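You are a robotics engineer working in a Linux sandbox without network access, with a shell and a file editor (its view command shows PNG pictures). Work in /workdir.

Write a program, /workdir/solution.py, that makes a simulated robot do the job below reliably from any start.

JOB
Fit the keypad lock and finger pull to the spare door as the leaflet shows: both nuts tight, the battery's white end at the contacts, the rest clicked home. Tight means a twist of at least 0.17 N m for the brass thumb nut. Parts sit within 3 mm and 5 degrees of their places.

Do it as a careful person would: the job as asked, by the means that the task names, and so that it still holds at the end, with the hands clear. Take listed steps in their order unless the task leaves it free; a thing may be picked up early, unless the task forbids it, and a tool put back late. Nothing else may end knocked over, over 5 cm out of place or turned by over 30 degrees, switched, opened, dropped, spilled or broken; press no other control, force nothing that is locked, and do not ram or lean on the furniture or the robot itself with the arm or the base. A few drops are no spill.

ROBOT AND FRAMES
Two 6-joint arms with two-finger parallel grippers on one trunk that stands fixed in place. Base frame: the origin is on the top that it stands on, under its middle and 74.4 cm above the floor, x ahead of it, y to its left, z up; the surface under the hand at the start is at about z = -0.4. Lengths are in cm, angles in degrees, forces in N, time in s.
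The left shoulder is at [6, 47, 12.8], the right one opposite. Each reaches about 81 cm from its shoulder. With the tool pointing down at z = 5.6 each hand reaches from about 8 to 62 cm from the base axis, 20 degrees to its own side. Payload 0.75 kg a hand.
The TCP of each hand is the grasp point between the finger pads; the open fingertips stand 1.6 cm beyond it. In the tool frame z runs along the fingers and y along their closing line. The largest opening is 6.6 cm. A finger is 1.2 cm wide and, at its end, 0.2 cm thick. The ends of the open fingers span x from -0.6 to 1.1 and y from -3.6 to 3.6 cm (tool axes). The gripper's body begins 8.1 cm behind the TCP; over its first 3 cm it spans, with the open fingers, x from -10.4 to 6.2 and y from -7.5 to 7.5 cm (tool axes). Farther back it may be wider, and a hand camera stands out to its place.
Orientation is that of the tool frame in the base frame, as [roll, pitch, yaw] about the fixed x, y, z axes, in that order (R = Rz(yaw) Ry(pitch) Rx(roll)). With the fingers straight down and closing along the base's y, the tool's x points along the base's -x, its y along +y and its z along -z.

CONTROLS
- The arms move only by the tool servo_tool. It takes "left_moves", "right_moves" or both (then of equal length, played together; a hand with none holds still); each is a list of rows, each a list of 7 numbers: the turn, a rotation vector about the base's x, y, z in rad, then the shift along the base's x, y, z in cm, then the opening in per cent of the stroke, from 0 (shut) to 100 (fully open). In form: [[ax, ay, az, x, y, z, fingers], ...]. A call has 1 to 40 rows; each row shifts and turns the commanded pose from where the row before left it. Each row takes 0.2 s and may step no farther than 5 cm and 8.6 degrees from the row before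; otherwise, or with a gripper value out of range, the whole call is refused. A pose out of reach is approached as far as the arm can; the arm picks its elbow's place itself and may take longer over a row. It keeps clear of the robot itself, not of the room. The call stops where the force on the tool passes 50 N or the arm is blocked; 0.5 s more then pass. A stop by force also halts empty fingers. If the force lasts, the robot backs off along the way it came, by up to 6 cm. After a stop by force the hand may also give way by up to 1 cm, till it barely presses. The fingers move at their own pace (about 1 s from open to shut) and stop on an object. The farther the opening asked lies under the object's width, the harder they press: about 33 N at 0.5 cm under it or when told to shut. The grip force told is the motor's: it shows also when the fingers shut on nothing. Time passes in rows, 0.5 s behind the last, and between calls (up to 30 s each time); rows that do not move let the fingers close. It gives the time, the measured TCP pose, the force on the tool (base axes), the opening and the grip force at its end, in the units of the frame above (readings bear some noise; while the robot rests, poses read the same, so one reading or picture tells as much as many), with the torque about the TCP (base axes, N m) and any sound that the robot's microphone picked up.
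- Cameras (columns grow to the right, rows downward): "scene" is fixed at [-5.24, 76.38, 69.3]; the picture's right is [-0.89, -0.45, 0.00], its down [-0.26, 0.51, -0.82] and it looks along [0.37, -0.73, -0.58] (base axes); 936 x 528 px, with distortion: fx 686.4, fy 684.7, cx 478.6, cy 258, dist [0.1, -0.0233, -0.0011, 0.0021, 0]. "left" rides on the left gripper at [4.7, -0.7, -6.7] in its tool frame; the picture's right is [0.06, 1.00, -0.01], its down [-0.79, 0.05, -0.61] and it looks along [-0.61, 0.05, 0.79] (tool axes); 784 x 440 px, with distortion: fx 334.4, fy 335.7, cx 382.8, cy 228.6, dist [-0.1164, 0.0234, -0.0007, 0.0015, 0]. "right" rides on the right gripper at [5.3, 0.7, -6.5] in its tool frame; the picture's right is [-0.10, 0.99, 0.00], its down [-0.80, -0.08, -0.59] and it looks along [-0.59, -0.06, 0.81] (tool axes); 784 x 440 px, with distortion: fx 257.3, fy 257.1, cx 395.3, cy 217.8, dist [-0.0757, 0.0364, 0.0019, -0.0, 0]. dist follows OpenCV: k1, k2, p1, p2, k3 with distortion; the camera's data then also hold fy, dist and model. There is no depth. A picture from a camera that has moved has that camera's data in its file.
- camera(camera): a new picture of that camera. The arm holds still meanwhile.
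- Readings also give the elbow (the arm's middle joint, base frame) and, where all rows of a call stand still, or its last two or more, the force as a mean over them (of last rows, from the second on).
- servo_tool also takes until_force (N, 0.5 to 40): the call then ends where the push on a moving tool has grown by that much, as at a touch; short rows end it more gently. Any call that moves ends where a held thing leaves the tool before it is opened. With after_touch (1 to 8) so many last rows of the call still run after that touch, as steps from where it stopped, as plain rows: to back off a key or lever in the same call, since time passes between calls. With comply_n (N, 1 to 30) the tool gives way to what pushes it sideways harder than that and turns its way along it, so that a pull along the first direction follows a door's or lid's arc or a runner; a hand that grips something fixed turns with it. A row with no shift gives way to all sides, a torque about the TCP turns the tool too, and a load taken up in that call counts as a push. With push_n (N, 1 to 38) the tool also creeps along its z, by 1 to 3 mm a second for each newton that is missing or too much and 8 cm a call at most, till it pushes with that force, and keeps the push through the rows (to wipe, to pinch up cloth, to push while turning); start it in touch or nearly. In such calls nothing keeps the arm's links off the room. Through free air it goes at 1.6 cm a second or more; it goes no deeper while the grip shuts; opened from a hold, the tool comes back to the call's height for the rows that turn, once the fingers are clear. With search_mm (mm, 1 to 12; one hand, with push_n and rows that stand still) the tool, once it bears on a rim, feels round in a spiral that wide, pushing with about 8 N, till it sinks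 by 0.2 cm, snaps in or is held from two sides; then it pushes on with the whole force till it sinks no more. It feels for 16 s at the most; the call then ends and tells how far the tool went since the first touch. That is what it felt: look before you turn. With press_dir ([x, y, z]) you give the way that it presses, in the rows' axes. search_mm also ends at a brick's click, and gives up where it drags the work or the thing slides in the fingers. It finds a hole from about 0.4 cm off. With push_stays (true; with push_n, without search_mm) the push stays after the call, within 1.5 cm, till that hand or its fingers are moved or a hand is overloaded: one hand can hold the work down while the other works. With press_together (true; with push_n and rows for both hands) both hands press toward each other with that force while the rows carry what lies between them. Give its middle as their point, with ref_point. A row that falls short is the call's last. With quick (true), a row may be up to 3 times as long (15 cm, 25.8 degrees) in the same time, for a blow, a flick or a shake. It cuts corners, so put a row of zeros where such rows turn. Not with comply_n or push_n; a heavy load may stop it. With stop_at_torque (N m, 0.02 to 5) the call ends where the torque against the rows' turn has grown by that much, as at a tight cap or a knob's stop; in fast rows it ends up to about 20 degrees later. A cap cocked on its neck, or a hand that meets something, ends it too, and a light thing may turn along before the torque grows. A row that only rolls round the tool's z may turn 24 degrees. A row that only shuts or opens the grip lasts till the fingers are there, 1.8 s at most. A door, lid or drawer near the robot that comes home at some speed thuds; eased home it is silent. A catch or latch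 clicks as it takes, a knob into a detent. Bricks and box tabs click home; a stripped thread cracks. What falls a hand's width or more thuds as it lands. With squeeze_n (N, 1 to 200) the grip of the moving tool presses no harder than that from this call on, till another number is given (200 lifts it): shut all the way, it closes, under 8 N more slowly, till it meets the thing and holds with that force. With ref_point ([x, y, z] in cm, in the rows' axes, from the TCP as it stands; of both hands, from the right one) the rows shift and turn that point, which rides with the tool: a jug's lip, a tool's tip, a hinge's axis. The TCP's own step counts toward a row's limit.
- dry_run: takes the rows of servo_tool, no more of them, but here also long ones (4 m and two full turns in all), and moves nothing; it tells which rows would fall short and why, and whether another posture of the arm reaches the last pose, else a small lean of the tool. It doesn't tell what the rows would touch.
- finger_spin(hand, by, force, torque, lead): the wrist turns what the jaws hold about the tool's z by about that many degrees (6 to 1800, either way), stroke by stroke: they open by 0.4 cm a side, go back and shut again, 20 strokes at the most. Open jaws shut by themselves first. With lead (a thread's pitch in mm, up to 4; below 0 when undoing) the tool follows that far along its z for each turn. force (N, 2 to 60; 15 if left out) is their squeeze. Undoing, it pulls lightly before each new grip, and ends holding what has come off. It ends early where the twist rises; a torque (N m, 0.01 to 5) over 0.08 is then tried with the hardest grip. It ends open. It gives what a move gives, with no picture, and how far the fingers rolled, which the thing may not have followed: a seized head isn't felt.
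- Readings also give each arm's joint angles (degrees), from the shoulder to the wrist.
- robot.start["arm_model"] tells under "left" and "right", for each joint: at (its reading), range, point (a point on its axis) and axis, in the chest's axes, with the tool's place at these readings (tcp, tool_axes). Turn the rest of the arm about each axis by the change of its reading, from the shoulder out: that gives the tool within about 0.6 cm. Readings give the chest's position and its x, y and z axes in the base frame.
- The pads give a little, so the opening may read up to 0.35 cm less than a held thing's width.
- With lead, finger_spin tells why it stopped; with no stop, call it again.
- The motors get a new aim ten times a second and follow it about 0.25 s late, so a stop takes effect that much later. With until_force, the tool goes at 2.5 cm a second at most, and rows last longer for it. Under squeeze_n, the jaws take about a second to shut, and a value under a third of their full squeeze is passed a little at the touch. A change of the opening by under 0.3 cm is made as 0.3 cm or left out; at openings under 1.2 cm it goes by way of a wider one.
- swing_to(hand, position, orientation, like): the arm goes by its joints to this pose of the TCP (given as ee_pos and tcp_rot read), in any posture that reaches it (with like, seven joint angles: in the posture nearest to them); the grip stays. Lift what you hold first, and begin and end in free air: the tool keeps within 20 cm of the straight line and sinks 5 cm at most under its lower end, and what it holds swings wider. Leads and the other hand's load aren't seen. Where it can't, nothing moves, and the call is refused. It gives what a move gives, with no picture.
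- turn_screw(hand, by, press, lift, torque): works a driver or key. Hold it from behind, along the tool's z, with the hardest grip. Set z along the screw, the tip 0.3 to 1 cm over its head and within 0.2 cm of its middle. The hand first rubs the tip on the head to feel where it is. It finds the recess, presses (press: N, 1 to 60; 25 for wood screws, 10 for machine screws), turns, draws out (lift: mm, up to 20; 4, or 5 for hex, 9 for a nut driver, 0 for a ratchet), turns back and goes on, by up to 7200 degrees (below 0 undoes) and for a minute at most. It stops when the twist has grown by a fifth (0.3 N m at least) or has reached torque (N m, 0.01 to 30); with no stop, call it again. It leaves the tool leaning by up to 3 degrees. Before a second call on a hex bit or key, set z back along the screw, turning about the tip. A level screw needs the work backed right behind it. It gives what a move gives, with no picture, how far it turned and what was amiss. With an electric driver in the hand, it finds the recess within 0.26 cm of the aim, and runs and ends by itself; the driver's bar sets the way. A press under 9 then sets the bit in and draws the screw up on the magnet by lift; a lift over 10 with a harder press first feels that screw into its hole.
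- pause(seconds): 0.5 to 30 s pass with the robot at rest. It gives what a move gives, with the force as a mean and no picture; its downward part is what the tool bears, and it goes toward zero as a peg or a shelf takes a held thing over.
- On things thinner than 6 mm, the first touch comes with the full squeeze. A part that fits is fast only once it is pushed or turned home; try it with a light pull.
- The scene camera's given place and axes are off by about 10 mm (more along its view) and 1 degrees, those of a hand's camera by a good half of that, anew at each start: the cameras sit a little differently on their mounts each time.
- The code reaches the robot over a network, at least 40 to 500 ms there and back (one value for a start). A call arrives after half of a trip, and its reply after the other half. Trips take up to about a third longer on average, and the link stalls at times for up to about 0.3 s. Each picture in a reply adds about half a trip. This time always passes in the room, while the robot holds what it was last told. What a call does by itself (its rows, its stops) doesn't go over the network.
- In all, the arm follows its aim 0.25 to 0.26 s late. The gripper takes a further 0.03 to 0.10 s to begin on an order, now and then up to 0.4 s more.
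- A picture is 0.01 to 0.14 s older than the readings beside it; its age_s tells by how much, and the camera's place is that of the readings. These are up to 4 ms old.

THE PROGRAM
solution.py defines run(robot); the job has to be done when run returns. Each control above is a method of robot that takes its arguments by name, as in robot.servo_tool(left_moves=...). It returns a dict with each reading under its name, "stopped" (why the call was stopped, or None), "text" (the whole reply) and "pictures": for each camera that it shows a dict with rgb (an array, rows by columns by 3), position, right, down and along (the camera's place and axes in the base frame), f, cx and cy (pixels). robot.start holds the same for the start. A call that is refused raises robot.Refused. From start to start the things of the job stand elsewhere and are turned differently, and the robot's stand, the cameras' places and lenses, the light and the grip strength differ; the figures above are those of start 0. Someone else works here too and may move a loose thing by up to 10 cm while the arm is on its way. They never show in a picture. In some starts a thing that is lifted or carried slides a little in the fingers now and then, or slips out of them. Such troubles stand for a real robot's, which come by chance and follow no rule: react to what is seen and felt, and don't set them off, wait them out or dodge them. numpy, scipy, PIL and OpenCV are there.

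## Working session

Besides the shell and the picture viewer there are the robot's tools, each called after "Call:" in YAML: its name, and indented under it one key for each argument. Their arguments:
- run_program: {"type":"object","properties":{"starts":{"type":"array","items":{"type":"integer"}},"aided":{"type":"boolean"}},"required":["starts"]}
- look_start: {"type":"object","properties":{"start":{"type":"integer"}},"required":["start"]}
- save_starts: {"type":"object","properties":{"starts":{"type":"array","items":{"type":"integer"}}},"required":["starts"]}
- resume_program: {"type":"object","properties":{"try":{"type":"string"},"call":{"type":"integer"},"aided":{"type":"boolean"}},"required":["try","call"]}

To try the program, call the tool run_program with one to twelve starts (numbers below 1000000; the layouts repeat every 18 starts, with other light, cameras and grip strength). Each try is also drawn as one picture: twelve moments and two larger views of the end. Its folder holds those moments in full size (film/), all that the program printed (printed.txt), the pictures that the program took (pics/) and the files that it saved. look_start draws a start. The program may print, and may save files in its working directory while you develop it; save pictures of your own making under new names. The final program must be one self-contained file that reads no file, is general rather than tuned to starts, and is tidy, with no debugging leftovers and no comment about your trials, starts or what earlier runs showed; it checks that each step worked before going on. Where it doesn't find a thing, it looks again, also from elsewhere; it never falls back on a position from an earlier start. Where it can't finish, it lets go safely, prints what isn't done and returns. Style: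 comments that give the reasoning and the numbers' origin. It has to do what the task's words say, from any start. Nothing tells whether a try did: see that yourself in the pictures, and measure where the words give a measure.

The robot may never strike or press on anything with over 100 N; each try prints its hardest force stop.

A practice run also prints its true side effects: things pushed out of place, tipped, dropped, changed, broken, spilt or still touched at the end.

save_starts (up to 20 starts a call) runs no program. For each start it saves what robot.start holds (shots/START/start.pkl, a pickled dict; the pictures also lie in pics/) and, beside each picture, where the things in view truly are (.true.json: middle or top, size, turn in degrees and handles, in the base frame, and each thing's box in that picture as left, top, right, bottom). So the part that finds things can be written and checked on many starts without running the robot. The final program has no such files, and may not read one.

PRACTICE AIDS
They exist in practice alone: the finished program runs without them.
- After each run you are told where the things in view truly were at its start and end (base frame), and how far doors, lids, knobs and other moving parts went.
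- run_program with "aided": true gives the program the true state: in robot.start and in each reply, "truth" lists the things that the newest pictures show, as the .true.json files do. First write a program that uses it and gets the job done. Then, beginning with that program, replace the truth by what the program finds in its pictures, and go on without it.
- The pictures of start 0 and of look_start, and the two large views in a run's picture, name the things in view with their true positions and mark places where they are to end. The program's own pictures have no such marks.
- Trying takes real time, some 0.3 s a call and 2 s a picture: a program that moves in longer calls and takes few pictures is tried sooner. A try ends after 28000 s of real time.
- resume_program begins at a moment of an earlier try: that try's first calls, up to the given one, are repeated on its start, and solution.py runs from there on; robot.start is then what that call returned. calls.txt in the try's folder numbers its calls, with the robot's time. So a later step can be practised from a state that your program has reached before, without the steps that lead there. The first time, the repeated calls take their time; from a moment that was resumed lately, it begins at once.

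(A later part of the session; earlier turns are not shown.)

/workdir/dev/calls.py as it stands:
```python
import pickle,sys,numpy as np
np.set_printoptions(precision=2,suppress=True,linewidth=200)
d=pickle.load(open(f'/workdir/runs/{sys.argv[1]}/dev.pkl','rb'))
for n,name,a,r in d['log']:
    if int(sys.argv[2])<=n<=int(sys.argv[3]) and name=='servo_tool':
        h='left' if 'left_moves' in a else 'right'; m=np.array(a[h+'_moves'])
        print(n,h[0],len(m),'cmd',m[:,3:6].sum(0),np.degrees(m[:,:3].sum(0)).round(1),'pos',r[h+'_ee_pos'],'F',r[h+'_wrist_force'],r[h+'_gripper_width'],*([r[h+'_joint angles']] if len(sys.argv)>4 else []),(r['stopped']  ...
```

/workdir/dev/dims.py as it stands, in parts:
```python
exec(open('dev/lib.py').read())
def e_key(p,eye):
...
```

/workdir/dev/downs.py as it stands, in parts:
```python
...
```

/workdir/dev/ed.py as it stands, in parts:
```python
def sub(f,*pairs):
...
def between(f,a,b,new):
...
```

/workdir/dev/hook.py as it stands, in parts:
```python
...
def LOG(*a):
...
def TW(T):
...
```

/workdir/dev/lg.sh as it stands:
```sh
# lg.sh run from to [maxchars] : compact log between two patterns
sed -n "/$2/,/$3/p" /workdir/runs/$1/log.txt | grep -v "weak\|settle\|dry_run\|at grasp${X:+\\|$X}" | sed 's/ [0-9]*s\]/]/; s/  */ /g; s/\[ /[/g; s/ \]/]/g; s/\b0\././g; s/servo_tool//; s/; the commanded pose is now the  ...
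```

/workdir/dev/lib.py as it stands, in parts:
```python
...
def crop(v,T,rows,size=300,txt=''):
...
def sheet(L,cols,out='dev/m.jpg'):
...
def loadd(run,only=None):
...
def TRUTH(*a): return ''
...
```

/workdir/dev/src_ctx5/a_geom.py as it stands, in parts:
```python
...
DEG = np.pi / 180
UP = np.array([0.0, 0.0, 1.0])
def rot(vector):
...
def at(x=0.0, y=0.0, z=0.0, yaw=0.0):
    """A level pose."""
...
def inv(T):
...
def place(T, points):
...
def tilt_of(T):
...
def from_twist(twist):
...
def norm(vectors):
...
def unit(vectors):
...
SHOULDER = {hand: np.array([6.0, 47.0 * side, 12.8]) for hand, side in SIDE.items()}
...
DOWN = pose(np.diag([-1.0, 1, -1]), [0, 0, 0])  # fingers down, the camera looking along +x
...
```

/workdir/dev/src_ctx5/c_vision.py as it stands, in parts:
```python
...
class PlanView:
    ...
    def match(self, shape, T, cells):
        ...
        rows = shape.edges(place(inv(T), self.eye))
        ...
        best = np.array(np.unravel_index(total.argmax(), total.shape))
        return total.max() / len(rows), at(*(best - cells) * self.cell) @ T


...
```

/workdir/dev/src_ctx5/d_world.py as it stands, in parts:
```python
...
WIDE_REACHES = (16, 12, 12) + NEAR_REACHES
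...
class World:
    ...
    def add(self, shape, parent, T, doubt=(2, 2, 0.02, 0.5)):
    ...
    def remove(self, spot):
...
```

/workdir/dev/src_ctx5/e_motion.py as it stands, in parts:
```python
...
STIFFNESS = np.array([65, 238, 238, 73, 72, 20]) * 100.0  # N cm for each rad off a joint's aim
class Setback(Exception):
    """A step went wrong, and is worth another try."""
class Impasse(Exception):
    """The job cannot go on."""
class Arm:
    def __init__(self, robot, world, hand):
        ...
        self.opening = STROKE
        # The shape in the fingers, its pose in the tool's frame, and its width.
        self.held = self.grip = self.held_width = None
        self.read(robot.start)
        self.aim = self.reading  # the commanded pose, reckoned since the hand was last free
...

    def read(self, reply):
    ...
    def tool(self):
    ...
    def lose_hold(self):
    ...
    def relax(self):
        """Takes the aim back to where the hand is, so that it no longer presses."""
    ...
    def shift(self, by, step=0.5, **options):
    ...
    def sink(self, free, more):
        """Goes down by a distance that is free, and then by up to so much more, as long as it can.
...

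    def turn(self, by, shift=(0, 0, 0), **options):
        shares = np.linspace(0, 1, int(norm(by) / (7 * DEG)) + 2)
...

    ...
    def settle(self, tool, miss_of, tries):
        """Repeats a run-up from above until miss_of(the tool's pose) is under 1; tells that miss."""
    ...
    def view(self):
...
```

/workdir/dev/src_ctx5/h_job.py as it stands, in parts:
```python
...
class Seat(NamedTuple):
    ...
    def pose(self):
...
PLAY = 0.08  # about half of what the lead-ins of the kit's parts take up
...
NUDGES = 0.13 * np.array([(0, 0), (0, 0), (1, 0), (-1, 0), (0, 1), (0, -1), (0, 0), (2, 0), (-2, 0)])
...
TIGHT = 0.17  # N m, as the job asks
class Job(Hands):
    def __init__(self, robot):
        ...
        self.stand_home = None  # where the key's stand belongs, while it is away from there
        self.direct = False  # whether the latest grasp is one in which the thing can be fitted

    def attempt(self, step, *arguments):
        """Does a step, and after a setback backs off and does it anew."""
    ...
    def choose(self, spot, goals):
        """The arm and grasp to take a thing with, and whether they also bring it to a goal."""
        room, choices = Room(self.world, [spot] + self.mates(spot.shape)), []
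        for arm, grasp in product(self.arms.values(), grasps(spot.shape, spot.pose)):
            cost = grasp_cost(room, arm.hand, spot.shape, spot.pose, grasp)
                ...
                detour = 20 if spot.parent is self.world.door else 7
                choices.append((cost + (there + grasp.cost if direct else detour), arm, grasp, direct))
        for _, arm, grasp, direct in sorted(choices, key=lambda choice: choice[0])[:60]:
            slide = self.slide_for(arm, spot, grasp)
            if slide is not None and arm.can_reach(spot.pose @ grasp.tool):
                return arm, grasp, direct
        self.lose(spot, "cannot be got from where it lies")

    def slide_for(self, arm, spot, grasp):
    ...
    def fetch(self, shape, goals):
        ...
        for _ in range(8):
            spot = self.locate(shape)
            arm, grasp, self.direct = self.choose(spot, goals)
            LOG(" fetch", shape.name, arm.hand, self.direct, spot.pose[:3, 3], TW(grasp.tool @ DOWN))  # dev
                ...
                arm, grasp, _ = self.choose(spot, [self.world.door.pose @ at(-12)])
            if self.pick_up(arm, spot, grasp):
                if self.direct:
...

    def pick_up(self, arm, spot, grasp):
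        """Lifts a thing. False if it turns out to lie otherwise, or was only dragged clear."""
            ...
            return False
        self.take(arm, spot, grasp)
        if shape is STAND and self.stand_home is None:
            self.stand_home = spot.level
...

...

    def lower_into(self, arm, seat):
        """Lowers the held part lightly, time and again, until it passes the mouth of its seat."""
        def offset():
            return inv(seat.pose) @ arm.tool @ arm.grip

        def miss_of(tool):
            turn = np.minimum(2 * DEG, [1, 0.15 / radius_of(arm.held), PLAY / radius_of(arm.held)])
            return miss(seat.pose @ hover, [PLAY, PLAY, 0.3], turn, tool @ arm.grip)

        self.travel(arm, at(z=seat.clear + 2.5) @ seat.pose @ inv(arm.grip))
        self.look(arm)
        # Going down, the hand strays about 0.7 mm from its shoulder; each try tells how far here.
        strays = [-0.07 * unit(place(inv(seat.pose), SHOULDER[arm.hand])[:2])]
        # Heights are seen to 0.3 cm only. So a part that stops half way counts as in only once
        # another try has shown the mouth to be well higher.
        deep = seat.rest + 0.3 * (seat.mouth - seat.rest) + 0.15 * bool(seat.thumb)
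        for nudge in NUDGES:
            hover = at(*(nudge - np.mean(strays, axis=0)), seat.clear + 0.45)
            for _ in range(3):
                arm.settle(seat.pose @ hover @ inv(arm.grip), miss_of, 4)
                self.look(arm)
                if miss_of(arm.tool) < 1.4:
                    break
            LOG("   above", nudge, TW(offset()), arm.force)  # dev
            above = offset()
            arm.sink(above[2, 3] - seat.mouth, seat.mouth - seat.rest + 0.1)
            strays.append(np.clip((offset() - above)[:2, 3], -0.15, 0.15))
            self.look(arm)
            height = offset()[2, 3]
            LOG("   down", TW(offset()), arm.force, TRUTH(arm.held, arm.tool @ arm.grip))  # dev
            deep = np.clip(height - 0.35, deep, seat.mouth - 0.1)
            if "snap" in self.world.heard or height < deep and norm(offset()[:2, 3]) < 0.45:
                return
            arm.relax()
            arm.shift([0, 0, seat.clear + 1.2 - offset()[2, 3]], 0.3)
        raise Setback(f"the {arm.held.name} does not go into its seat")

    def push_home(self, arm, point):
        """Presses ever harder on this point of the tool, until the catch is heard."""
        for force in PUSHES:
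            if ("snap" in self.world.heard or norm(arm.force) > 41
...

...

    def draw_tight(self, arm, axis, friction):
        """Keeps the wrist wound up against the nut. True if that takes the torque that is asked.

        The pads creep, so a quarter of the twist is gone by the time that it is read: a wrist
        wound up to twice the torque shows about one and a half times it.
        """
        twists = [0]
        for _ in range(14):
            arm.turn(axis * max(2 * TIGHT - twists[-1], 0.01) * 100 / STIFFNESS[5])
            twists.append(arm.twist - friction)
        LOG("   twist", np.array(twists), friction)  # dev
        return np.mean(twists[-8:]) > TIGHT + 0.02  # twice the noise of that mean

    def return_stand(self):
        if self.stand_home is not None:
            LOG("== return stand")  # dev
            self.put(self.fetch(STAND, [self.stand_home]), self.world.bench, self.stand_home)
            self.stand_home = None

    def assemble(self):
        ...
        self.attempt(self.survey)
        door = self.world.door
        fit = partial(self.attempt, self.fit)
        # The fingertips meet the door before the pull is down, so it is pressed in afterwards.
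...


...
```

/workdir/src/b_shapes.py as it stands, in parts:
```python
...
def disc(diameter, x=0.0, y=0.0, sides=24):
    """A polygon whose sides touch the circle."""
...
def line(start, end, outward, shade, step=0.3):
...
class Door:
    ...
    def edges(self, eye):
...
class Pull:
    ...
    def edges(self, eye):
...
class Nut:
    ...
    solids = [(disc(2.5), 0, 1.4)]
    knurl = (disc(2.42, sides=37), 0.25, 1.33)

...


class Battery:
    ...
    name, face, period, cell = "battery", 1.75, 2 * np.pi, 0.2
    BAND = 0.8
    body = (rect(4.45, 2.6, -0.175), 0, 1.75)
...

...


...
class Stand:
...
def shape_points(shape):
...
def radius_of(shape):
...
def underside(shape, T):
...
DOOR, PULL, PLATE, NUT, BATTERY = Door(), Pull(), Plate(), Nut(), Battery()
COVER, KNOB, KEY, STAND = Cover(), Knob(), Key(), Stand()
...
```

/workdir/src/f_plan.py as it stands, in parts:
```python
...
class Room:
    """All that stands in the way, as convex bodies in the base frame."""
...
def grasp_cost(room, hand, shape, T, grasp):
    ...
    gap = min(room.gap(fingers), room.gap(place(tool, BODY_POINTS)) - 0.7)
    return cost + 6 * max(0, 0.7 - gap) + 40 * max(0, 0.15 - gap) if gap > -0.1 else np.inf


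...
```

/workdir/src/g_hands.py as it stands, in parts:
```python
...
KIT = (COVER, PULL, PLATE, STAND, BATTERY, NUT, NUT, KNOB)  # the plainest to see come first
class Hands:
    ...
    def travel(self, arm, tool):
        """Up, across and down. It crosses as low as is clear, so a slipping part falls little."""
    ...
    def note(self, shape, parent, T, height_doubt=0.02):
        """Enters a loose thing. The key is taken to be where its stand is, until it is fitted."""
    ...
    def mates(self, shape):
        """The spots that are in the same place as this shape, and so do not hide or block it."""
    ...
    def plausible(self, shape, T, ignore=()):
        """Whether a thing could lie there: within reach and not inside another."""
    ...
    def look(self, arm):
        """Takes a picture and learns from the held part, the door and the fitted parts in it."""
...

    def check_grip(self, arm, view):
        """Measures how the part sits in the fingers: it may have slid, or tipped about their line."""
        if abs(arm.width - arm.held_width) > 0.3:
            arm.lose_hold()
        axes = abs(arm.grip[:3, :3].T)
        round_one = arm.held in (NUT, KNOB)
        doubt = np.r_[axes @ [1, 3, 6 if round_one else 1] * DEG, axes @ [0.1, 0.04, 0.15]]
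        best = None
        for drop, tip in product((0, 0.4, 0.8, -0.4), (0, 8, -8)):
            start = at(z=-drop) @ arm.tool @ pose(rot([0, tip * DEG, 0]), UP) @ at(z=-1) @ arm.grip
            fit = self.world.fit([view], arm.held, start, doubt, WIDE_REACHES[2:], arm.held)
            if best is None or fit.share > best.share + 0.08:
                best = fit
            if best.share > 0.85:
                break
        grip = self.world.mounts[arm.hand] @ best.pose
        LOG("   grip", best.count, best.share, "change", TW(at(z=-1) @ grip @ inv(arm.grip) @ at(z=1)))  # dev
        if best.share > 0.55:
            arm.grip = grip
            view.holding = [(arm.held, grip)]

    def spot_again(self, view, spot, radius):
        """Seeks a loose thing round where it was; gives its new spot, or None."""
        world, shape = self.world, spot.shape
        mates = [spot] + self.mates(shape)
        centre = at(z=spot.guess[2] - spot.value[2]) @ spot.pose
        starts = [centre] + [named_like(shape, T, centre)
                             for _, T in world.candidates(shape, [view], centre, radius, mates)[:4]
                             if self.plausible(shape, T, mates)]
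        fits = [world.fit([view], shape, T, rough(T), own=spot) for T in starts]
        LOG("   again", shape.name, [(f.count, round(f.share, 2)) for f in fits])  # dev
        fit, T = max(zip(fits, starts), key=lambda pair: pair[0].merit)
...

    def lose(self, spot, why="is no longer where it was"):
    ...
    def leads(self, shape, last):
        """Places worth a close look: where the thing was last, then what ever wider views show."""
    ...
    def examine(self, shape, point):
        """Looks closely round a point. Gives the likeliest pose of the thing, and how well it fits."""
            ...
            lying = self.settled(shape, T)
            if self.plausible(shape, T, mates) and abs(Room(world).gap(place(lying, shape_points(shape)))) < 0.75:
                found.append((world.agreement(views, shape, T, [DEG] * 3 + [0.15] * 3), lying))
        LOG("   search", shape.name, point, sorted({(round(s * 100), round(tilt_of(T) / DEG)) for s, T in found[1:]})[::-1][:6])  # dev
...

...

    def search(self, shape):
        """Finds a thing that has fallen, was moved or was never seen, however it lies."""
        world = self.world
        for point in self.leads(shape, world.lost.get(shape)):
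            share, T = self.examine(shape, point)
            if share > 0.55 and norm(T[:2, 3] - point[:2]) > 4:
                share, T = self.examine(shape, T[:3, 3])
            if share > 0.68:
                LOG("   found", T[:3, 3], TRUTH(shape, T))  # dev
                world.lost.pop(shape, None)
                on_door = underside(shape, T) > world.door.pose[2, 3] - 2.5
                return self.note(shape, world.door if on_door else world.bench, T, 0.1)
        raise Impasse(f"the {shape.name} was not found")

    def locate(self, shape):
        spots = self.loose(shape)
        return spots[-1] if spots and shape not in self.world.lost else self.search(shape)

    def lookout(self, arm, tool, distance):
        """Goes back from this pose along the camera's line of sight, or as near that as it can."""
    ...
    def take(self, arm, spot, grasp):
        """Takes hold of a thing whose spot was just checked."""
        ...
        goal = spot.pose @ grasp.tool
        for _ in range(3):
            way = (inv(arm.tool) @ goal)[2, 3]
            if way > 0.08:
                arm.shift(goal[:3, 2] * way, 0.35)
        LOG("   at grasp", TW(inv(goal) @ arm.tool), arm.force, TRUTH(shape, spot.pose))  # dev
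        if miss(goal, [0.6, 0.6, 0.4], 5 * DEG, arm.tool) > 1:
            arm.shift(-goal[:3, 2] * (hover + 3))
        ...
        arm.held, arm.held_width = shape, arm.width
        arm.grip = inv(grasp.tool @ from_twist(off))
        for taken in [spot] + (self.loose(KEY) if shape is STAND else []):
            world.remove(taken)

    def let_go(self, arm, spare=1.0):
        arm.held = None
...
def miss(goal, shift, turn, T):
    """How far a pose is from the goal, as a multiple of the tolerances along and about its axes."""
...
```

```bash
cd /workdir && python - <<'E'
import re,glob,numpy as np
np.set_printoptions(precision=2,suppress=True)
for f in sorted(glob.glob('runs/027_*/log.txt')):
    o=[];ch=None
    for l in open(f):
        m=re.search(r'\] == (.*)',l)
        if m: nm=m.group(1).split()[-1]
        v=[[float(x) for x in g.split()] for g in re.findall(r'\[([-\d\. e+]+)\]',l)]
        if '   shut' in l: ch=[]
        if '   grip' in l and ch is not None: ch.append(v[0])
        if '   down' in l and ch is not None:
            ch=np.array(ch)[:,[0,2]]
            if nm in('nut','battery','knob','key'): o.append(f'{nm} first{ch[0]} sum{ch.sum(0)} tz {v[3][2]}')
            if nm=='plate': o.append(f'W {v[3][2]}')
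            ch=None
    print(f[5:16],' | '.join(o).replace('0.','.').replace('  ',' '))
E
```

```text
027_start18 
027_start19 W .05 | nut first[-.06 -.06] sum[-.04 -.08] tz .32 | nut first[-.06 .15] sum[-.1  .18] tz .31 | battery first[-.02 .09] sum[-.03 .03] tz .35 | knob first[ .03 -.1 ] sum[ .08 -.16] tz .13 | key first[ .02 -.04] sum[ .06 -.13] tz -.08
027_start21 W -.08 | nut first[-.08 .08] sum[-.1  .11] tz .08 | nut first[-.07 .09] sum[-.11 .12] tz -.15 | battery first[-.04 .12] sum[-.05 .03] tz -.1 | knob first[-.07 .09] sum[-.08 .09] tz -.02 | key first[ .04 -.04] sum[ .07 -.09] tz -.26
027_start22 W .08 | nut first[-.05 .09] sum[-.05 .1 ] tz .2 | nut first[-.01 -. ] sum[-.11 .06] tz .25 | battery first[-.05 .11] sum[-.1  .01] tz .12 | knob first[-.06 .24] sum[-.07 .25] tz .15 | key first[ .04 -.04] sum[ .07 -.1 ] tz -.04
027_start23 W -.12 | nut first[-.04 .04] sum[-.16 .04] tz .06 | nut first[.03 .07] sum[.02 .09] tz .04 | battery first[-.05 .25] sum[-.1  .19] tz -.02 | knob first[-.02 .05] sum[-.03 .06] tz -.08 | key first[ .06 -.03] sum[ .1 -.12] tz -.25
027_start24 W .07
```

```bash
cd /workdir && cat > dev/held.py <<'E'
# held.py pattern Shape.. : first 'down' views with the model
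exec(open('dev/lib.py').read())
import glob,re
L=[]
for f in sorted(glob.glob(f'runs/{sys.argv[1]}/log.txt')):
    run=f.split('/')[1]; ns=[int(l[1:].split()[0]) for l in open(f) if '   above' in l]
    V,_=loadd(run,ns); seen=set()
    for v in V:
        for sh,g in v.holding:
            if type(sh).__name__ in sys.argv[2:] and sh not in seen:
                seen.add(sh); T=inv(v.d['mount'])@g; L.append(crop(v,T,sh.edges(inv(T)[:3,3]),380,run[-2:]+' %d'%v.n))
sheet(L,4)
E
python dev/held.py '027_start[12][92]' Nut Battery
```

```text
(no output)
```

View /workdir/dev/m.jpg

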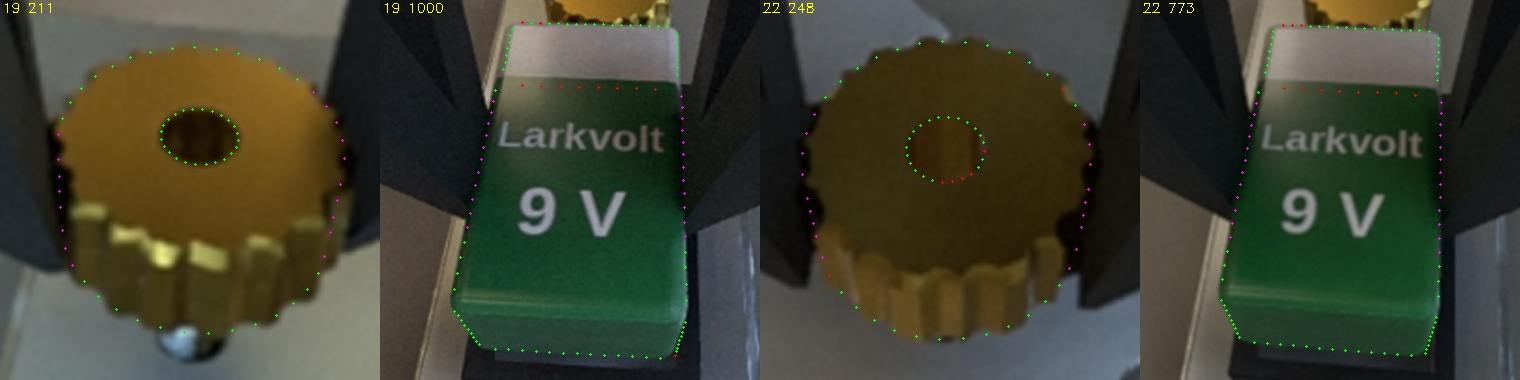

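```bash
cd /workdir && python - <<'E'
exec(open('dev/ed.py').read())
sub('b_shapes.py','disc(2.42, sides=37)','disc(2.39, sides=37)','BAND = 0.8','BAND = 0.9')
sub('c_vision.py','return total.max() / len(rows),','return total.max() / max(len(rows), 10),')
sub('e_motion.py','''        # The shape in the fingers, its pose in the tool's frame, and its width.
        self.held = self.grip = self.held_width = None
''','''        # The shape in the fingers, its width, and its pose in the tool's frame: now and as taken.
        self.held = self.held_width = self.grip = self.first_grip = None
''',
'''    def turn(self, by, shift''','''    def advance(self, tool):
        """Goes on till level with this pose, in ever shorter steps, or till it meets something."""
        for _ in range(8):
            way = (tool - self.tool)[:3, 3]
            ahead = way @ tool[:3, 2]
            if ahead < 0.1:
                break
            self.shift(0.3 * way + tool[:3, 2] * max(0.4 * ahead, 0.13), 0.35)
            if self.force[2] > 16:  # more than friction shows as
                self.shift([0, 0, 0.25])
                break

    def turn(self, by, shift''')
sub('f_plan.py','''    return cost + 6 * max(0, 0.7 - gap) + 40 * max(0, 0.15 - gap) if gap > -0.1 else np.inf''',
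'''    # As a last resort a finger's sloping back may slide down an edge: the joints give that much.
    return cost + 6 * max(0, 0.7 - gap) + 40 * max(0, 0.15 - gap) if gap > -0.35 else np.inf''')
between('g_hands.py','    def check_grip','    def spot_again','''    def check_grip(self, arm, view):
        """Measures how the part sits in the fingers: it may have slid, or tipped about their line.

        One picture tells little of its distance, so it is taken to have slid only up or down.
        """
        if abs(arm.width - arm.held_width) > 0.3:
            arm.lose_hold()
        fresh = arm.first_grip is None
        taken = arm.grip if fresh else arm.first_grip
        doubt = np.r_[abs(taken[:3, :3].T) @ [1, 3, 6 if arm.held in (NUT, KNOB) else 1] * DEG,
                      abs((arm.tool @ taken)[:3, :3].T) @ ([0.05, 0.05, 0.08] if fresh else [0.02, 0.02, 0.2])]
        best = None
        for drop, tip in product((0, 0.4, 0.8, -0.4), (0, 8, -8)):
            start = at(z=-drop) @ arm.tool @ pose(rot([0, tip * DEG, 0]), UP) @ at(z=-1) @ taken
            fit = self.world.fit([view], arm.held, start, doubt, WIDE_REACHES[2:], arm.held)
            if best is None or fit.share > best.share + 0.08:
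                best = fit
            if best.share > 0.85:
                break
        else:
            fit = self.world.fit([view], arm.held, arm.tool @ arm.grip, [0.07] * 3 + [0.15] * 3, WIDE_REACHES, arm.held)
            best = fit if fit.share > best.share + 0.15 else best
        grip = self.world.mounts[arm.hand] @ best.pose
        LOG("   grip", best.count, best.share, "change", TW(at(z=-1) @ grip @ inv(taken) @ at(z=1)))  # dev
        if best.share > 0.55:
            arm.grip = grip
            view.holding = [(arm.held, grip)]
        if fresh:
            arm.first_grip = arm.grip

''')
between('g_hands.py','''        for _ in range(3):
            way = (inv(arm.tool) @ goal)[2, 3]''','        LOG("   at grasp"','''        arm.advance(goal)
''')
sub('g_hands.py','miss(goal, [0.6, 0.6, 0.4], 5 * DEG, arm.tool) > 1:','miss(goal, [0.9, 0.9, 0.8], 5 * DEG, arm.tool) > 1:',
'''        arm.grip = inv(grasp.tool @ from_twist(off))
''','''        arm.grip, arm.first_grip = inv(grasp.tool @ from_twist(off)), None
''','''            world.remove(taken)
''','''            world.remove(taken)
        self.look(arm)
''',
'''            if self.plausible(shape, T, mates) and abs(Room(world).gap(place(lying, shape_points(shape)))) < 0.75:
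''','''            foot = at(z=-Stand.KEY_FOOT * (shape is KEY and tilt_of(T) < 10 * DEG)) @ lying
            gap = Room(world, mates).gap(place(foot, shape_points(shape)))
            if self.plausible(shape, T, mates) and abs(gap) < 0.75:  # it has to rest on something
''')
between('g_hands.py','    def search(self','    def locate','''    def search(self, shape):
        """Finds a thing that has fallen, was moved or was never seen, however it lies."""
        world, finds = self.world, [(0, None)]
        for point in self.leads(shape, world.lost.get(shape)):
            share, T = self.examine(shape, point)
            if share > 0.55 and norm(T[:2, 3] - point[:2]) > 4:
                share, T = self.examine(shape, T[:3, 3])
            finds.append((share, T))
            if share > 0.78:  # by chance, up to 0.7 of a small thing's edges agree
                break
        share, T = max(finds, key=lambda find: find[0])
        if share < 0.6:
            raise Impasse(f"the {shape.name} was not found")
        LOG("   found", T[:3, 3], TRUTH(shape, T))  # dev
        world.lost.pop(shape, None)
        on_door = underside(shape, T) > world.door.pose[2, 3] - 2.5
        return self.note(shape, world.door if on_door else world.bench, T, 0.1)

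''')
sub('h_job.py','''        self.direct = False  # whether the latest grasp is one in which the thing can be fitted
''','''        self.direct = False  # whether the latest grasp is one in which the thing can be fitted
        self.tried = []  # the tool's poses in the grasps so far; a new try should differ
''',
'''        """The arm and grasp to take a thing with, and whether they also bring it to a goal."""
        room, choices = Room(self.world, [spot] + self.mates(spot.shape)), []
''','''        """The spot, arm and grasp to take a thing with, and whether they bring it to a goal."""
        room, choices = Room(self.world, [spot] + self.mates(spot.shape)), []
        in_stand = spot.shape is KEY and tilt_of(spot.pose) < 20 * DEG
''',
'''                choices.append((cost + (there + grasp.cost if direct else detour), arm, grasp, direct))
''','''                cost += there + grasp.cost if direct else detour
                cost += 3 * sum(miss(T, [1] * 3, 10 * DEG, spot.pose @ grasp.tool) < 1 for T in self.tried)
                if direct or not in_stand:
                    choices.append((cost, arm, grasp, direct))
''','''                return arm, grasp, direct
        self.lose(spot, "cannot be got from where it lies")
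''','''                return spot, arm, grasp, direct
        if not in_stand:
            self.lose(spot, "cannot be got from where it lies")
        # The key cannot stand by itself, so it changes hands together with its stand.
        return *self.choose(self.locate(STAND), [self.world.door.pose @ at(-12)])[:3], False
''',
'''        self.take(arm, spot, grasp)
''','''        self.tried.append(spot.pose @ grasp.tool)
        self.take(arm, spot, grasp)
''')
between('h_job.py','''            spot = self.locate(shape)
''','            if self.pick_up(','''            spot, arm, grasp, self.direct = self.choose(self.locate(shape), goals)
            LOG(" fetch", spot.shape.name, arm.hand, self.direct, spot.pose[:3, 3], TW(grasp.tool @ DOWN))  # dev
''')
between('h_job.py','    def lower_into','    def push_home','''    def lower_into(self, arm, seat):
        """Lowers the held part lightly, time and again, until it passes the mouth of its seat."""
        def offset():
            return (inv(seat.pose) @ arm.tool @ arm.grip)[:3, 3]

        def peck(aim):
            hover = seat.pose @ at(*aim, seat.clear + 0.45)
            turn = np.minimum(2 * DEG, np.array([1, 0.15, PLAY]) / radius_of(arm.held))

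            def miss_of(tool):
                return miss(hover, [PLAY, PLAY, 0.3], turn, tool @ arm.grip)

            for _ in range(3):
                arm.settle(hover @ inv(arm.grip), miss_of, 4)
                self.look(arm)
                if miss_of(arm.tool) < 1.4:
                    break
            above = offset()
            LOG("   above", aim, TW(inv(seat.pose) @ arm.tool @ arm.grip), arm.force)  # dev
            arm.sink(above[2] - seat.mouth, seat.mouth - seat.rest + 0.1)
            strays.append(np.clip(offset() - above, -0.15, 0.15)[:2])
            self.look(arm)
            LOG("   down", TW(inv(seat.pose) @ arm.tool @ arm.grip), arm.force, TRUTH(arm.held, arm.tool @ arm.grip))  # dev

        def lift():
            arm.relax()
            arm.shift([0, 0, seat.clear + 1.2 - offset()[2]], 0.3)

        self.travel(arm, at(z=seat.clear + 2.5) @ seat.pose @ inv(arm.grip))
        self.look(arm)
        # Going down, the hand strays about 0.7 mm from its shoulder; each try tells how far here.
        strays = [-0.07 * unit(place(inv(seat.pose), SHOULDER[arm.hand])[:2])]
        doubt = 0.45  # of the part's height as it is seen
        for tries, nudge in enumerate(NUDGES):
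            if tries % 4 == 1 and radius_of(arm.held) < 3:
                # A small part's distance from the camera is seen poorly. Set down beside the mouth,
                # it is at a known height, and so at a known place on its line of sight.
                peck([0, 0.7])
                sight = (arm.tool @ (arm.grip - self.world.mounts[arm.hand]))[:3, 3]
                error = sight / sight[2] * np.clip(seat.mouth - offset()[2], -0.4, 0.4)
                mend = at(*error @ arm.tool[:3, :3])
                arm.grip, arm.first_grip, doubt = mend @ arm.grip, mend @ arm.first_grip, 0.25
                LOG("   gauge", error)  # dev
                lift()
            peck(nudge - np.mean(strays, axis=0))
            if "snap" in self.world.heard or offset()[2] < seat.mouth - doubt and norm(offset()[:2]) < 0.45:
                return
            lift()
        raise Setback(f"the {arm.held.name} does not go into its seat")

''')
between('h_job.py','    def draw_tight','    def return_stand','''    def draw_tight(self, arm, axis, friction):
        """Keeps the wrist wound up against the nut. True if that takes the torque that is asked.

        The pads creep, so part of the twist is gone by the time that it is read: each step winds
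        up by as much as has proved needed to keep one and a half times the torque.
        """
        twists, wind = [0] * 6, TIGHT
        for step in range(40):
            arm.turn(axis * wind * 100 / STIFFNESS[5])
            twists.append(arm.twist - friction)
            wind = np.clip(wind + 0.4 * (1.5 * TIGHT - twists[-1]), 0.02, 0.6)
            lasting = np.mean(twists[-6:])
            if lasting > TIGHT + 0.035 or step > 12 and lasting < 0.1:  # tight, or still turning
                break
        LOG("   twist", np.array(twists[6:]), friction, wind)  # dev
        return lasting > TIGHT + 0.035  # over twice the noise of that mean

''')
E
grep -h "   down" runs/027_start2[12]/log.txt | head -1 | cut -c1-150; X='grip' bash dev/lg.sh 027_start21 '== finger' 'seated' 3000 | grep "above\|down"
```

```text
[105 214s]    down [-0.06 -0.    1.29] r[-0.2 -0.4  0.1] [3.4  6.54 9.71] truth-est [-0.08 -0.03 -0.16] yaw 0.0 tilt 0
[99] above [. .] [.08 .09 1.92] r[.2 -.2 -.1] [-6.76 -11.64 -1.28]
[105] down [-.06 -. 1.29] r[-.2 -.4 .1] [3.4 6.54 9.71] truth-est [-.08 -.03 -.16] yaw .0 tilt 0
[113] above [. .] [.06 .09 2.03] r[. . -.1] [-4.06 -6.71 -.29]
[120] down [-.04 .1 .49] r[. . .] [1.73 3.45 1.61] truth-est [-.05 -.03 -.14] yaw .1 tilt 1
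```

```bash
cd /workdir && python - <<'E'
exec(open('dev/ed.py').read())
sub('h_job.py','''        doubt = 0.45  # of the part's height as it is seen
''','''        deep = seat.rest + 0.3 * (seat.mouth - seat.rest) + 0.15 * bool(seat.thumb)
''','arm.grip, arm.first_grip, doubt = mend @ arm.grip, mend @ arm.first_grip, 0.25','arm.grip, arm.first_grip, deep = mend @ arm.grip, mend @ arm.first_grip, seat.mouth - 0.24',
'offset()[2] < seat.mouth - doubt and','offset()[2] < deep and',
'''        door = self.world.door
        fit = partial''','''        for shape in KIT:  # nothing is begun while a part is missing
            self.attempt(self.locate, shape)
        door = self.world.door
        fit = partial''')
E
python dev/build.py
```

```text
(no output)
```

Call:
run_program:
  starts: [18,20,22,24,27,28,29,30,31,32,33,35]
  aided: true

```text
start 18: the program ran to its end; ended at 702 s after 253 calls; force stops 0; side effects: none; picture: runs/028_start18/film.png
truly, at the start (base frame, cm): lock plate middle [16.9, 31.3, 1.8], turned -61.0 degrees; blue finger pull middle [64.1, -20.5, 0.6], turned -114.0 degrees; brass thumb nut middle [43.7, -30.6, 0.3], turned -1.0 degrees; brass thumb nut middle [33.1, 27.3, 0.3], turned -107.0 degrees; green block battery middle [33.2, -35.2, 0.5], turned -122.0 degrees; keypad cover middle [2.9, 12.4, 1.2], turned 103.0 degrees; silver lock knob middle [21.4, -27.4, 0.9], turned -69.0 degrees; red master key middle [45.3, -37.5, 2.3], turned -72.0 degrees; keypad lock leaflet middle [58.6, 32.5, 13.1], turned -75.0 degrees; key stand middle [45.3, -37.5, 0.5], turned -67.0 degrees
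truly, at the end (base frame, cm): lock plate middle [16.9, 31.3, 1.8], turned -61.0 degrees; blue finger pull middle [63.3, -11.4, 0.6], turned -119.0 degrees; brass thumb nut middle [43.7, -30.6, 0.3], turned -1.0 degrees; brass thumb nut middle [33.1, 27.3, 0.3], turned -107.0 degrees; green block battery middle [33.2, -35.2, 0.5], turned -122.0 degrees; keypad cover middle [2.9, 12.4, 1.2], turned 103.0 degrees; silver lock knob middle [21.4, -27.4, 0.9], turned -69.0 degrees; red master key middle [45.3, -37.5, 2.3], turned -72.0 degrees; key stand middle [45.3, -37.5, 0.5], turned -67.0 degrees; keypad lock leaflet middle [58.6, 32.5, 13.1], turned -75.0 degrees
Trying again: the finger pull is not under the hand.
Trying again: the finger pull cannot be got from where it lies.
Trying again: the right arm was stopped on its way.
Stopping: the finger pull was not found.
Not done: finger pull, lock plate, near nut, far nut, battery, keypad cover, knob, key, key stand back in its place.

start 20: the program ran to its end; ended at 1400 s after 612 calls; force stops 0; side effects: none; picture: runs/028_start20/film.png
truly, at the start (base frame, cm): lock plate middle [34.3, 3.2, 1.7], turned -45.0 degrees; blue finger pull middle [38.6, -36.8, 0.5], turned -64.0 degrees; brass thumb nut middle [6.8, -15.1, 0.2], turned -98.0 degrees; brass thumb nut middle [10.4, -22.0, 0.2], turned 147.0 degrees; green block battery middle [22.0, -36.9, 0.4], turned 81.0 degrees; keypad cover middle [36.5, 23.8, 1.1], turned -47.0 degrees; silver lock knob middle [52.6, 23.1, 0.8], turned 144.0 degrees; red master key middle [12.1, -34.8, 2.2], turned 63.0 degrees; keypad lock leaflet middle [64.9, 5.2, 13.2], turned -107.0 degrees; key stand middle [12.1, -34.8, 0.4],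 turned -117.0 degrees
truly, at the end (base frame, cm): lock plate middle [34.1, 3.2, 1.7], turned -45.0 degrees; blue finger pull middle [14.8, -35.2, 2.6], turned -99.0 degrees; brass thumb nut middle [6.8, -15.1, 0.2], turned -98.0 degrees; brass thumb nut middle [10.4, -22.0, 0.2], turned 147.0 degrees; green block battery middle [22.3, -37.0, 0.4], turned 78.0 degrees; keypad cover middle [36.5, 23.8, 1.1], turned -47.0 degrees; silver lock knob middle [52.6, 23.1, 0.8], turned 144.0 degrees; key stand middle [12.0, -34.8, 0.4], turned -117.0 degrees
Trying again: the finger pull does not go into its seat.
Trying again: the finger pull does not go into its seat.
While backing off, the finger pull has slipped from the fingers.
Stopping: the finger pull was not found.
Not done: finger pull, lock plate, near nut, far nut, battery, keypad cover, knob, key, key stand back in its place.

start 22: the program ran to its end; ended at 1613 s after 1004 calls; force stops 0; side effects: none; picture: runs/028_start22/film.png
truly, at the start (base frame, cm): lock plate middle [3.3, 30.0, 1.3], turned 71.0 degrees; blue finger pull middle [33.8, -32.7, 0.1], turned -142.0 degrees; brass thumb nut middle [16.9, -26.1, -0.2], turned -14.0 degrees; brass thumb nut middle [33.4, -18.4, -0.2], turned -9.0 degrees; green block battery middle [42.5, 33.7, -0.1], turned -15.0 degrees; keypad cover middle [31.4, 49.0, 0.6], turned 30.0 degrees; silver lock knob middle [12.1, -12.8, 0.3], turned -113.0 degrees; red master key middle [20.8, -31.8, 1.7], turned 97.0 degrees; keypad lock leaflet middle [60.2, 32.0, 11.8], turned -87.0 degrees; key stand middle [20.8, -31.8, 0.0], turned -83.0 degrees
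truly, at the end (base frame, cm): lock plate middle [30.1, 14.6, 5.1], turned -84.0 degrees; blue finger pull middle [30.9, 7.1, 2.4], turned -84.0 degrees; keypad cover middle [30.1, 14.6, 4.7], turned -84.0 degrees; silver lock knob middle [26.7, 14.2, 7.5], turned -84.0 degrees; red master key middle [26.7, 14.2, 9.6], turned 96.0 degrees; key stand middle [20.6, -31.6, 0.0], turned -83.0 degrees; keypad lock leaflet middle [60.2, 32.0, 11.8], turned -87.0 degrees
The lock and the pull are fitted.

start 24: the program ran to its end; ended at 796 s after 493 calls; force stops 0; side effects: none; picture: runs/028_start24/film.png
truly, at the start (base frame, cm): lock plate middle [35.5, 7.6, 1.5], turned 130.0 degrees; blue finger pull middle [35.5, -50.4, 0.3], turned -7.0 degrees; brass thumb nut middle [4.6, -18.4, 0.0], turned 93.0 degrees; brass thumb nut middle [15.5, -29.5, 0.0], turned 38.0 degrees; green block battery middle [55.1, 12.1, 0.2], turned 16.0 degrees; keypad cover middle [40.5, 27.6, 0.9], turned 26.0 degrees; silver lock knob middle [20.0, -45.3, 0.6], turned -48.0 degrees; red master key middle [28.8, -40.3, 2.0], turned 90.0 degrees; key stand middle [28.8, -40.3, 0.2], turned -90.0 degrees; keypad lock leaflet middle [67.8, -2.3, 12.8], turned -100.0 degrees
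truly, at the end (base frame, cm): lock plate middle [37.0, 0.7, 5.3], turned -98.0 degrees; blue finger pull middle [35.9, -6.7, 2.6], turned 82.0 degrees; brass thumb nut middle [43.5, -0.2, 5.4], turned 88.0 degrees; brass thumb nut middle [30.4, 1.6, 4.8], turned 37.0 degrees; green block battery middle [55.1, 12.1, 0.2], turned 16.0 degrees; keypad cover middle [40.5, 27.6, 0.9], turned 26.0 degrees; silver lock knob middle [20.0, -45.3, 0.6], turned -48.0 degrees; red master key middle [28.8, -40.3, 2.0], turned 90.0 degrees; key stand middle [28.8, -40.3, 0.2], turned -90.0 degrees
Trying again: the left arm cannot reach [44.  1. 10.].
Trying again: the left arm cannot reach [44.  1. 10.].
Trying again: the left arm cannot reach [44.  1. 10.].
Trying again: the left arm cannot reach [44.  1. 10.].
Trying again: the left arm cannot reach [44.  1. 10.].
Trying again: the left arm cannot reach [44.  1. 10.].
Trying again: the left arm cannot reach [44.  1. 10.].
Trying again: the left arm cannot reach [44.  1. 10.].
Stopping: the left arm cannot reach [44.  1. 10.].
Not done: far nut, battery, keypad cover, knob, key, key stand back in its place.

start 27: the program ran to its end; ended at 892 s after 531 calls; force stops 0; side effects: none; picture: runs/028_start27/film.png
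truly, at the start (base frame, cm): lock plate middle [36.9, 7.3, 2.2], turned 155.0 degrees; blue finger pull middle [40.6, -43.1, 1.0], turned 153.0 degrees; brass thumb nut middle [58.1, 14.5, 0.7], turned -59.0 degrees; brass thumb nut middle [9.2, -26.3, 0.7], turned 114.0 degrees; green block battery middle [29.3, -29.1, 0.9], turned -30.0 degrees; keypad cover middle [27.9, 27.4, 1.5], turned -103.0 degrees; silver lock knob middle [19.2, -46.7, 1.2], turned 23.0 degrees; red master key middle [29.1, -40.3, 2.6], turned 121.0 degrees; key stand middle [29.1, -40.3, 0.9], turned -61.0 degrees
truly, at the end (base frame, cm): lock plate middle [39.1, 2.5, 6.0], turned -98.0 degrees; blue finger pull middle [37.9, -4.9, 3.3], turned 82.0 degrees; brass thumb nut middle [45.5, 1.6, 6.1], turned -56.0 degrees; brass thumb nut middle [32.4, 3.5, 5.5], turned 120.0 degrees; green block battery middle [29.3, -29.1, 0.9], turned -30.0 degrees; keypad cover middle [27.9, 27.4, 1.5], turned -103.0 degrees; silver lock knob middle [19.2, -46.7, 1.2], turned 23.0 degrees; red master key middle [29.1, -40.3, 2.6], turned 121.0 degrees; key stand middle [29.1, -40.3, 0.9], turned -61.0 degrees
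Trying again: the thumb nut has slipped from the fingers.
Trying again: the left arm cannot reach [45.  2. 11.].
Trying again: the left arm cannot reach [45.  2. 11.].
Trying again: the left arm cannot reach [45.  2. 11.].
Trying again: the left arm cannot reach [45.  2. 11.].
Trying again: the left arm cannot reach [45.  2. 11.].
Trying again: the left arm cannot reach [45.  2. 11.].
Trying again: the left arm cannot reach [45.  2. 11.].
Trying again: the left arm cannot reach [45.  2. 11.].
Stopping: the left arm cannot reach [45.  2. 11.].
Not done: far nut, battery, keypad cover, knob, key, key stand back in its place.

start 28: the program ran to its end; ended at 2694 s after 1493 calls; force stops 0; side effects: none; picture: runs/028_start28/film.png
truly, at the start (base frame, cm): lock plate middle [27.5, 20.3, 1.5], turned -132.0 degrees; blue finger pull middle [39.8, -27.7, 0.3], turned 129.0 degrees; brass thumb nut middle [15.1, -14.8, 0.0], turned 157.0 degrees; brass thumb nut middle [27.2, -29.5, 0.0], turned -110.0 degrees; green block battery middle [42.1, 18.5, 0.2], turned 0.0 degrees; keypad cover middle [24.7, 33.6, 0.8], turned 79.0 degrees; silver lock knob middle [16.2, -0.2, 0.5], turned 119.0 degrees; red master key middle [34.1, -38.6, 1.9], turned 107.0 degrees; keypad lock leaflet middle [62.2, 19.4, 12.5], turned -72.0 degrees; key stand middle [34.1, -38.6, 0.2], turned -73.0 degrees
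truly, at the end (base frame, cm): lock plate middle [36.8, 8.2, 5.3], turned -87.0 degrees; blue finger pull middle [37.0, 0.7, 2.6], turned 93.0 degrees; keypad cover middle [36.8, 8.2, 4.9], turned -87.0 degrees; silver lock knob middle [33.4, 8.0, 7.7], turned 93.0 degrees; red master key middle [33.4, 8.1, 9.9], turned -87.0 degrees; key stand middle [33.6, -38.8, 0.2], turned -73.0 degrees
Trying again: the thumb nut did not come tight.
Trying again: the thumb nut did not come tight.
The lock and the pull are fitted.

start 29: the program ran to its end; ended at 2241 s after 1340 calls; force stops 0; side effects: none; picture: runs/028_start29/film.png
truly, at the start (base frame, cm): lock plate middle [27.4, 23.8, 1.9], turned -117.0 degrees; blue finger pull middle [30.9, -26.3, 0.7], turned -53.0 degrees; brass thumb nut middle [21.8, -34.9, 0.4], turned -30.0 degrees; brass thumb nut middle [16.8, -36.7, 0.4], turned 158.0 degrees; green block battery middle [47.9, 22.1, 0.6], turned 99.0 degrees; keypad cover middle [42.6, 31.4, 1.3], turned -105.0 degrees; silver lock knob middle [10.3, -17.2, 1.0], turned -107.0 degrees; red master key middle [35.3, -39.4, 2.4], turned 109.0 degrees; key stand middle [35.3, -39.4, 0.6], turned -65.0 degrees; keypad lock leaflet middle [68.0, 24.0, 12.4], turned -91.0 degrees
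truly, at the end (base frame, cm): lock plate middle [37.0, 8.1, 5.7], turned -90.0 degrees; blue finger pull middle [37.0, 0.7, 3.0], turned -90.0 degrees; keypad cover middle [37.0, 8.1, 5.4], turned -90.0 degrees; silver lock knob middle [33.6, 8.1, 8.2], turned -90.0 degrees; red master key middle [33.6, 8.0, 10.3], turned -90.0 degrees; key stand middle [34.7, -39.7, 0.6], turned -65.0 degrees
Trying again: the right arm cannot reach [33.  8. 14.].
Trying again: the right arm cannot reach [34.  8. 16.].
Trying again: the key is no longer where it was.
Trying again: the key does not go into its seat.
Trying again: the key is no longer where it was.
The lock and the pull are fitted.

start 30: the program ran to its end; ended at 1703 s after 979 calls; force stops 0; side effects: none; picture: runs/028_start30/film.png
truly, at the start (base frame, cm): lock plate middle [33.6, 28.5, 1.4], turned 11.0 degrees; blue finger pull middle [51.1, -24.3, 0.2], turned 56.0 degrees; brass thumb nut middle [9.7, -13.9, -0.1], turned 49.0 degrees; brass thumb nut middle [35.7, -26.8, -0.1], turned 147.0 degrees; green block battery middle [33.9, -16.7, 0.1], turned -23.0 degrees; keypad cover middle [40.5, 51.6, 0.7], turned -62.0 degrees; silver lock knob middle [45.8, 32.6, 0.4], turned 163.0 degrees; red master key middle [23.4, -32.1, 1.8], turned 132.0 degrees; keypad lock leaflet middle [65.5, 16.6, 13.4], turned -87.0 degrees; key stand middle [23.4, -32.1, 0.1], turned -48.0 degrees
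truly, at the end (base frame, cm): lock plate middle [36.1, 17.6, 5.2], turned -85.0 degrees; blue finger pull middle [36.7, 10.2, 2.5], turned -85.0 degrees; keypad cover middle [36.1, 17.6, 4.8], turned -85.0 degrees; silver lock knob middle [32.7, 17.3, 7.7], turned 95.0 degrees; red master key middle [32.7, 17.3, 9.8], turned 95.0 degrees; key stand middle [23.2, -31.8, 0.1], turned -48.0 degrees
The lock and the pull are fitted.

start 31: the program ran to its end; ended at 1883 s after 1041 calls; force stops 0; side effects: none; picture: runs/028_start31/film.png
truly, at the start (base frame, cm): lock plate middle [35.0, 24.1, 1.6], turned 22.0 degrees; blue finger pull middle [40.4, -38.3, 0.4], turned 22.0 degrees; brass thumb nut middle [20.2, -19.4, 0.1], turned 154.0 degrees; brass thumb nut middle [35.5, -31.2, 0.1], turned 25.0 degrees; green block battery middle [36.3, -22.7, 0.2], turned 166.0 degrees; keypad cover middle [43.1, 44.0, 0.9], turned -147.0 degrees; silver lock knob middle [53.6, 23.2, 0.6], turned -125.0 degrees; red master key middle [26.8, -40.6, 2.0], turned 72.0 degrees; keypad lock leaflet middle [72.2, 10.0, 13.3], turned -98.0 degrees; key stand middle [26.8, -40.6, 0.3], turned -108.0 degrees
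truly, at the end (base frame, cm): lock plate middle [41.3, 10.5, 5.4], turned -97.0 degrees; blue finger pull middle [40.2, 3.0, 2.7], turned -97.0 degrees; keypad cover middle [41.3, 10.5, 5.0], turned -97.0 degrees; silver lock knob middle [37.9, 11.0, 7.8], turned -97.0 degrees; red master key middle [37.9, 10.9, 9.9], turned 84.0 degrees; key stand middle [26.8, -40.5, 0.3], turned -107.0 degrees
The lock and the pull are fitted.

start 32: the program ran to its end; ended at 1842 s after 1070 calls; force stops 0; side effects: none; picture: runs/028_start32/film.png
truly, at the start (base frame, cm): lock plate middle [37.9, 25.7, 2.1], turned 152.0 degrees; blue finger pull middle [37.7, -27.4, 0.9], turned -32.0 degrees; brass thumb nut middle [29.7, -38.5, 0.6], turned -154.0 degrees; brass thumb nut middle [16.1, -27.0, 0.6], turned 180.0 degrees; green block battery middle [26.6, -26.9, 0.8], turned -171.0 degrees; keypad cover middle [17.0, 33.3, 1.5], turned 95.0 degrees; silver lock knob middle [47.5, 25.4, 1.2], turned -78.0 degrees; red master key middle [42.8, -40.7, 2.6], turned 46.0 degrees; key stand middle [42.8, -40.7, 0.8], turned -134.0 degrees; keypad lock leaflet middle [69.3, 18.9, 13.7], turned -91.0 degrees
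truly, at the end (base frame, cm): lock plate middle [37.8, 14.1, 5.9], turned -92.0 degrees; blue finger pull middle [37.5, 6.6, 3.2], turned 88.0 degrees; keypad cover middle [37.8, 14.1, 5.6], turned -92.0 degrees; silver lock knob middle [34.4, 14.2, 8.4], turned -93.0 degrees; red master key middle [34.4, 14.2, 10.5], turned 88.0 degrees; key stand middle [42.9, -40.8, 0.8], turned -134.0 degrees
Trying again: the thumb nut is not under the hand.
The lock and the pull are fitted.

start 33: the program ran to its end; ended at 1852 s after 989 calls; force stops 0; side effects: none; picture: runs/028_start33/film.png
truly, at the start (base frame, cm): lock plate middle [45.9, 44.1, 1.5], turned 177.0 degrees; blue finger pull middle [35.6, -27.7, 0.3], turned 76.0 degrees; brass thumb nut middle [13.7, -16.3, 0.0], turned 178.0 degrees; brass thumb nut middle [48.4, 27.4, 0.0], turned 25.0 degrees; green block battery middle [33.7, -36.6, 0.2], turned -154.0 degrees; keypad cover middle [36.8, 17.3, 0.9], turned -90.0 degrees; silver lock knob middle [38.5, -40.3, 0.6], turned 146.0 degrees; red master key middle [44.2, -44.2, 2.0], turned 120.0 degrees; key stand middle [44.2, -44.2, 0.2], turned -60.0 degrees; keypad lock leaflet middle [67.3, 9.9, 12.7], turned -89.0 degrees
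truly, at the end (base frame, cm): lock plate middle [38.1, 7.8, 5.3], turned -91.0 degrees; blue finger pull middle [37.9, 0.2, 2.6], turned 89.0 degrees; keypad cover middle [38.1, 7.8, 5.0], turned -91.0 degrees; silver lock knob middle [34.7, 7.9, 7.8], turned -92.0 degrees; red master key middle [34.8, 7.9, 9.9], turned -93.0 degrees; key stand middle [43.5, -44.5, 0.2], turned -60.0 degrees
The lock and the pull are fitted.

start 35: the program ran to its end; ended at 1238 s after 728 calls; force stops 0; side effects: lock cover is still touched; picture: runs/028_start35/film.png
truly, at the start (base frame, cm): lock plate middle [20.5, 22.0, 2.2], turned -85.0 degrees; blue finger pull middle [49.2, -24.0, 1.0], turned 83.0 degrees; brass thumb nut middle [28.1, -29.1, 0.7], turned 39.0 degrees; brass thumb nut middle [21.4, -27.1, 0.7], turned -126.0 degrees; green block battery middle [33.3, 18.6, 0.9], turned -2.0 degrees; keypad cover middle [15.8, 35.2, 1.5], turned -63.0 degrees; silver lock knob middle [32.8, -25.0, 1.2], turned 148.0 degrees; red master key middle [41.8, -42.1, 2.6], turned 110.0 degrees; key stand middle [41.8, -42.1, 0.9], turned -70.0 degrees; keypad lock leaflet middle [59.5, 28.0, 13.0], turned -75.0 degrees
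truly, at the end (base frame, cm): lock plate middle [31.1, 9.4, 6.0], turned -76.0 degrees; blue finger pull middle [32.9, 2.2, 3.3], turned 104.0 degrees; brass thumb nut middle [37.5, 11.1, 5.5], turned 45.0 degrees; brass thumb nut middle [24.7, 7.9, 5.5], turned -112.0 degrees; green block battery middle [32.9, 9.9, 5.7], turned -75.0 degrees; keypad cover middle [17.4, 33.5, 8.2], turned -63.0 degrees; silver lock knob middle [32.8, -25.0, 1.2], turned 148.0 degrees; red master key middle [41.8, -42.1, 2.6], turned 110.0 degrees; key stand middle [41.8, -42.1, 0.9], turned -70.0 degrees; keypad lock leaflet middle [59.5, 28.0, 13.0], turned -75.0 degrees
Trying again: the lock plate is not under the hand.
Stopping: there is no free place on the door.
The hands could not be parked: there is no free place on the door.
Not done: keypad cover, knob, key, key stand back in its place.
```

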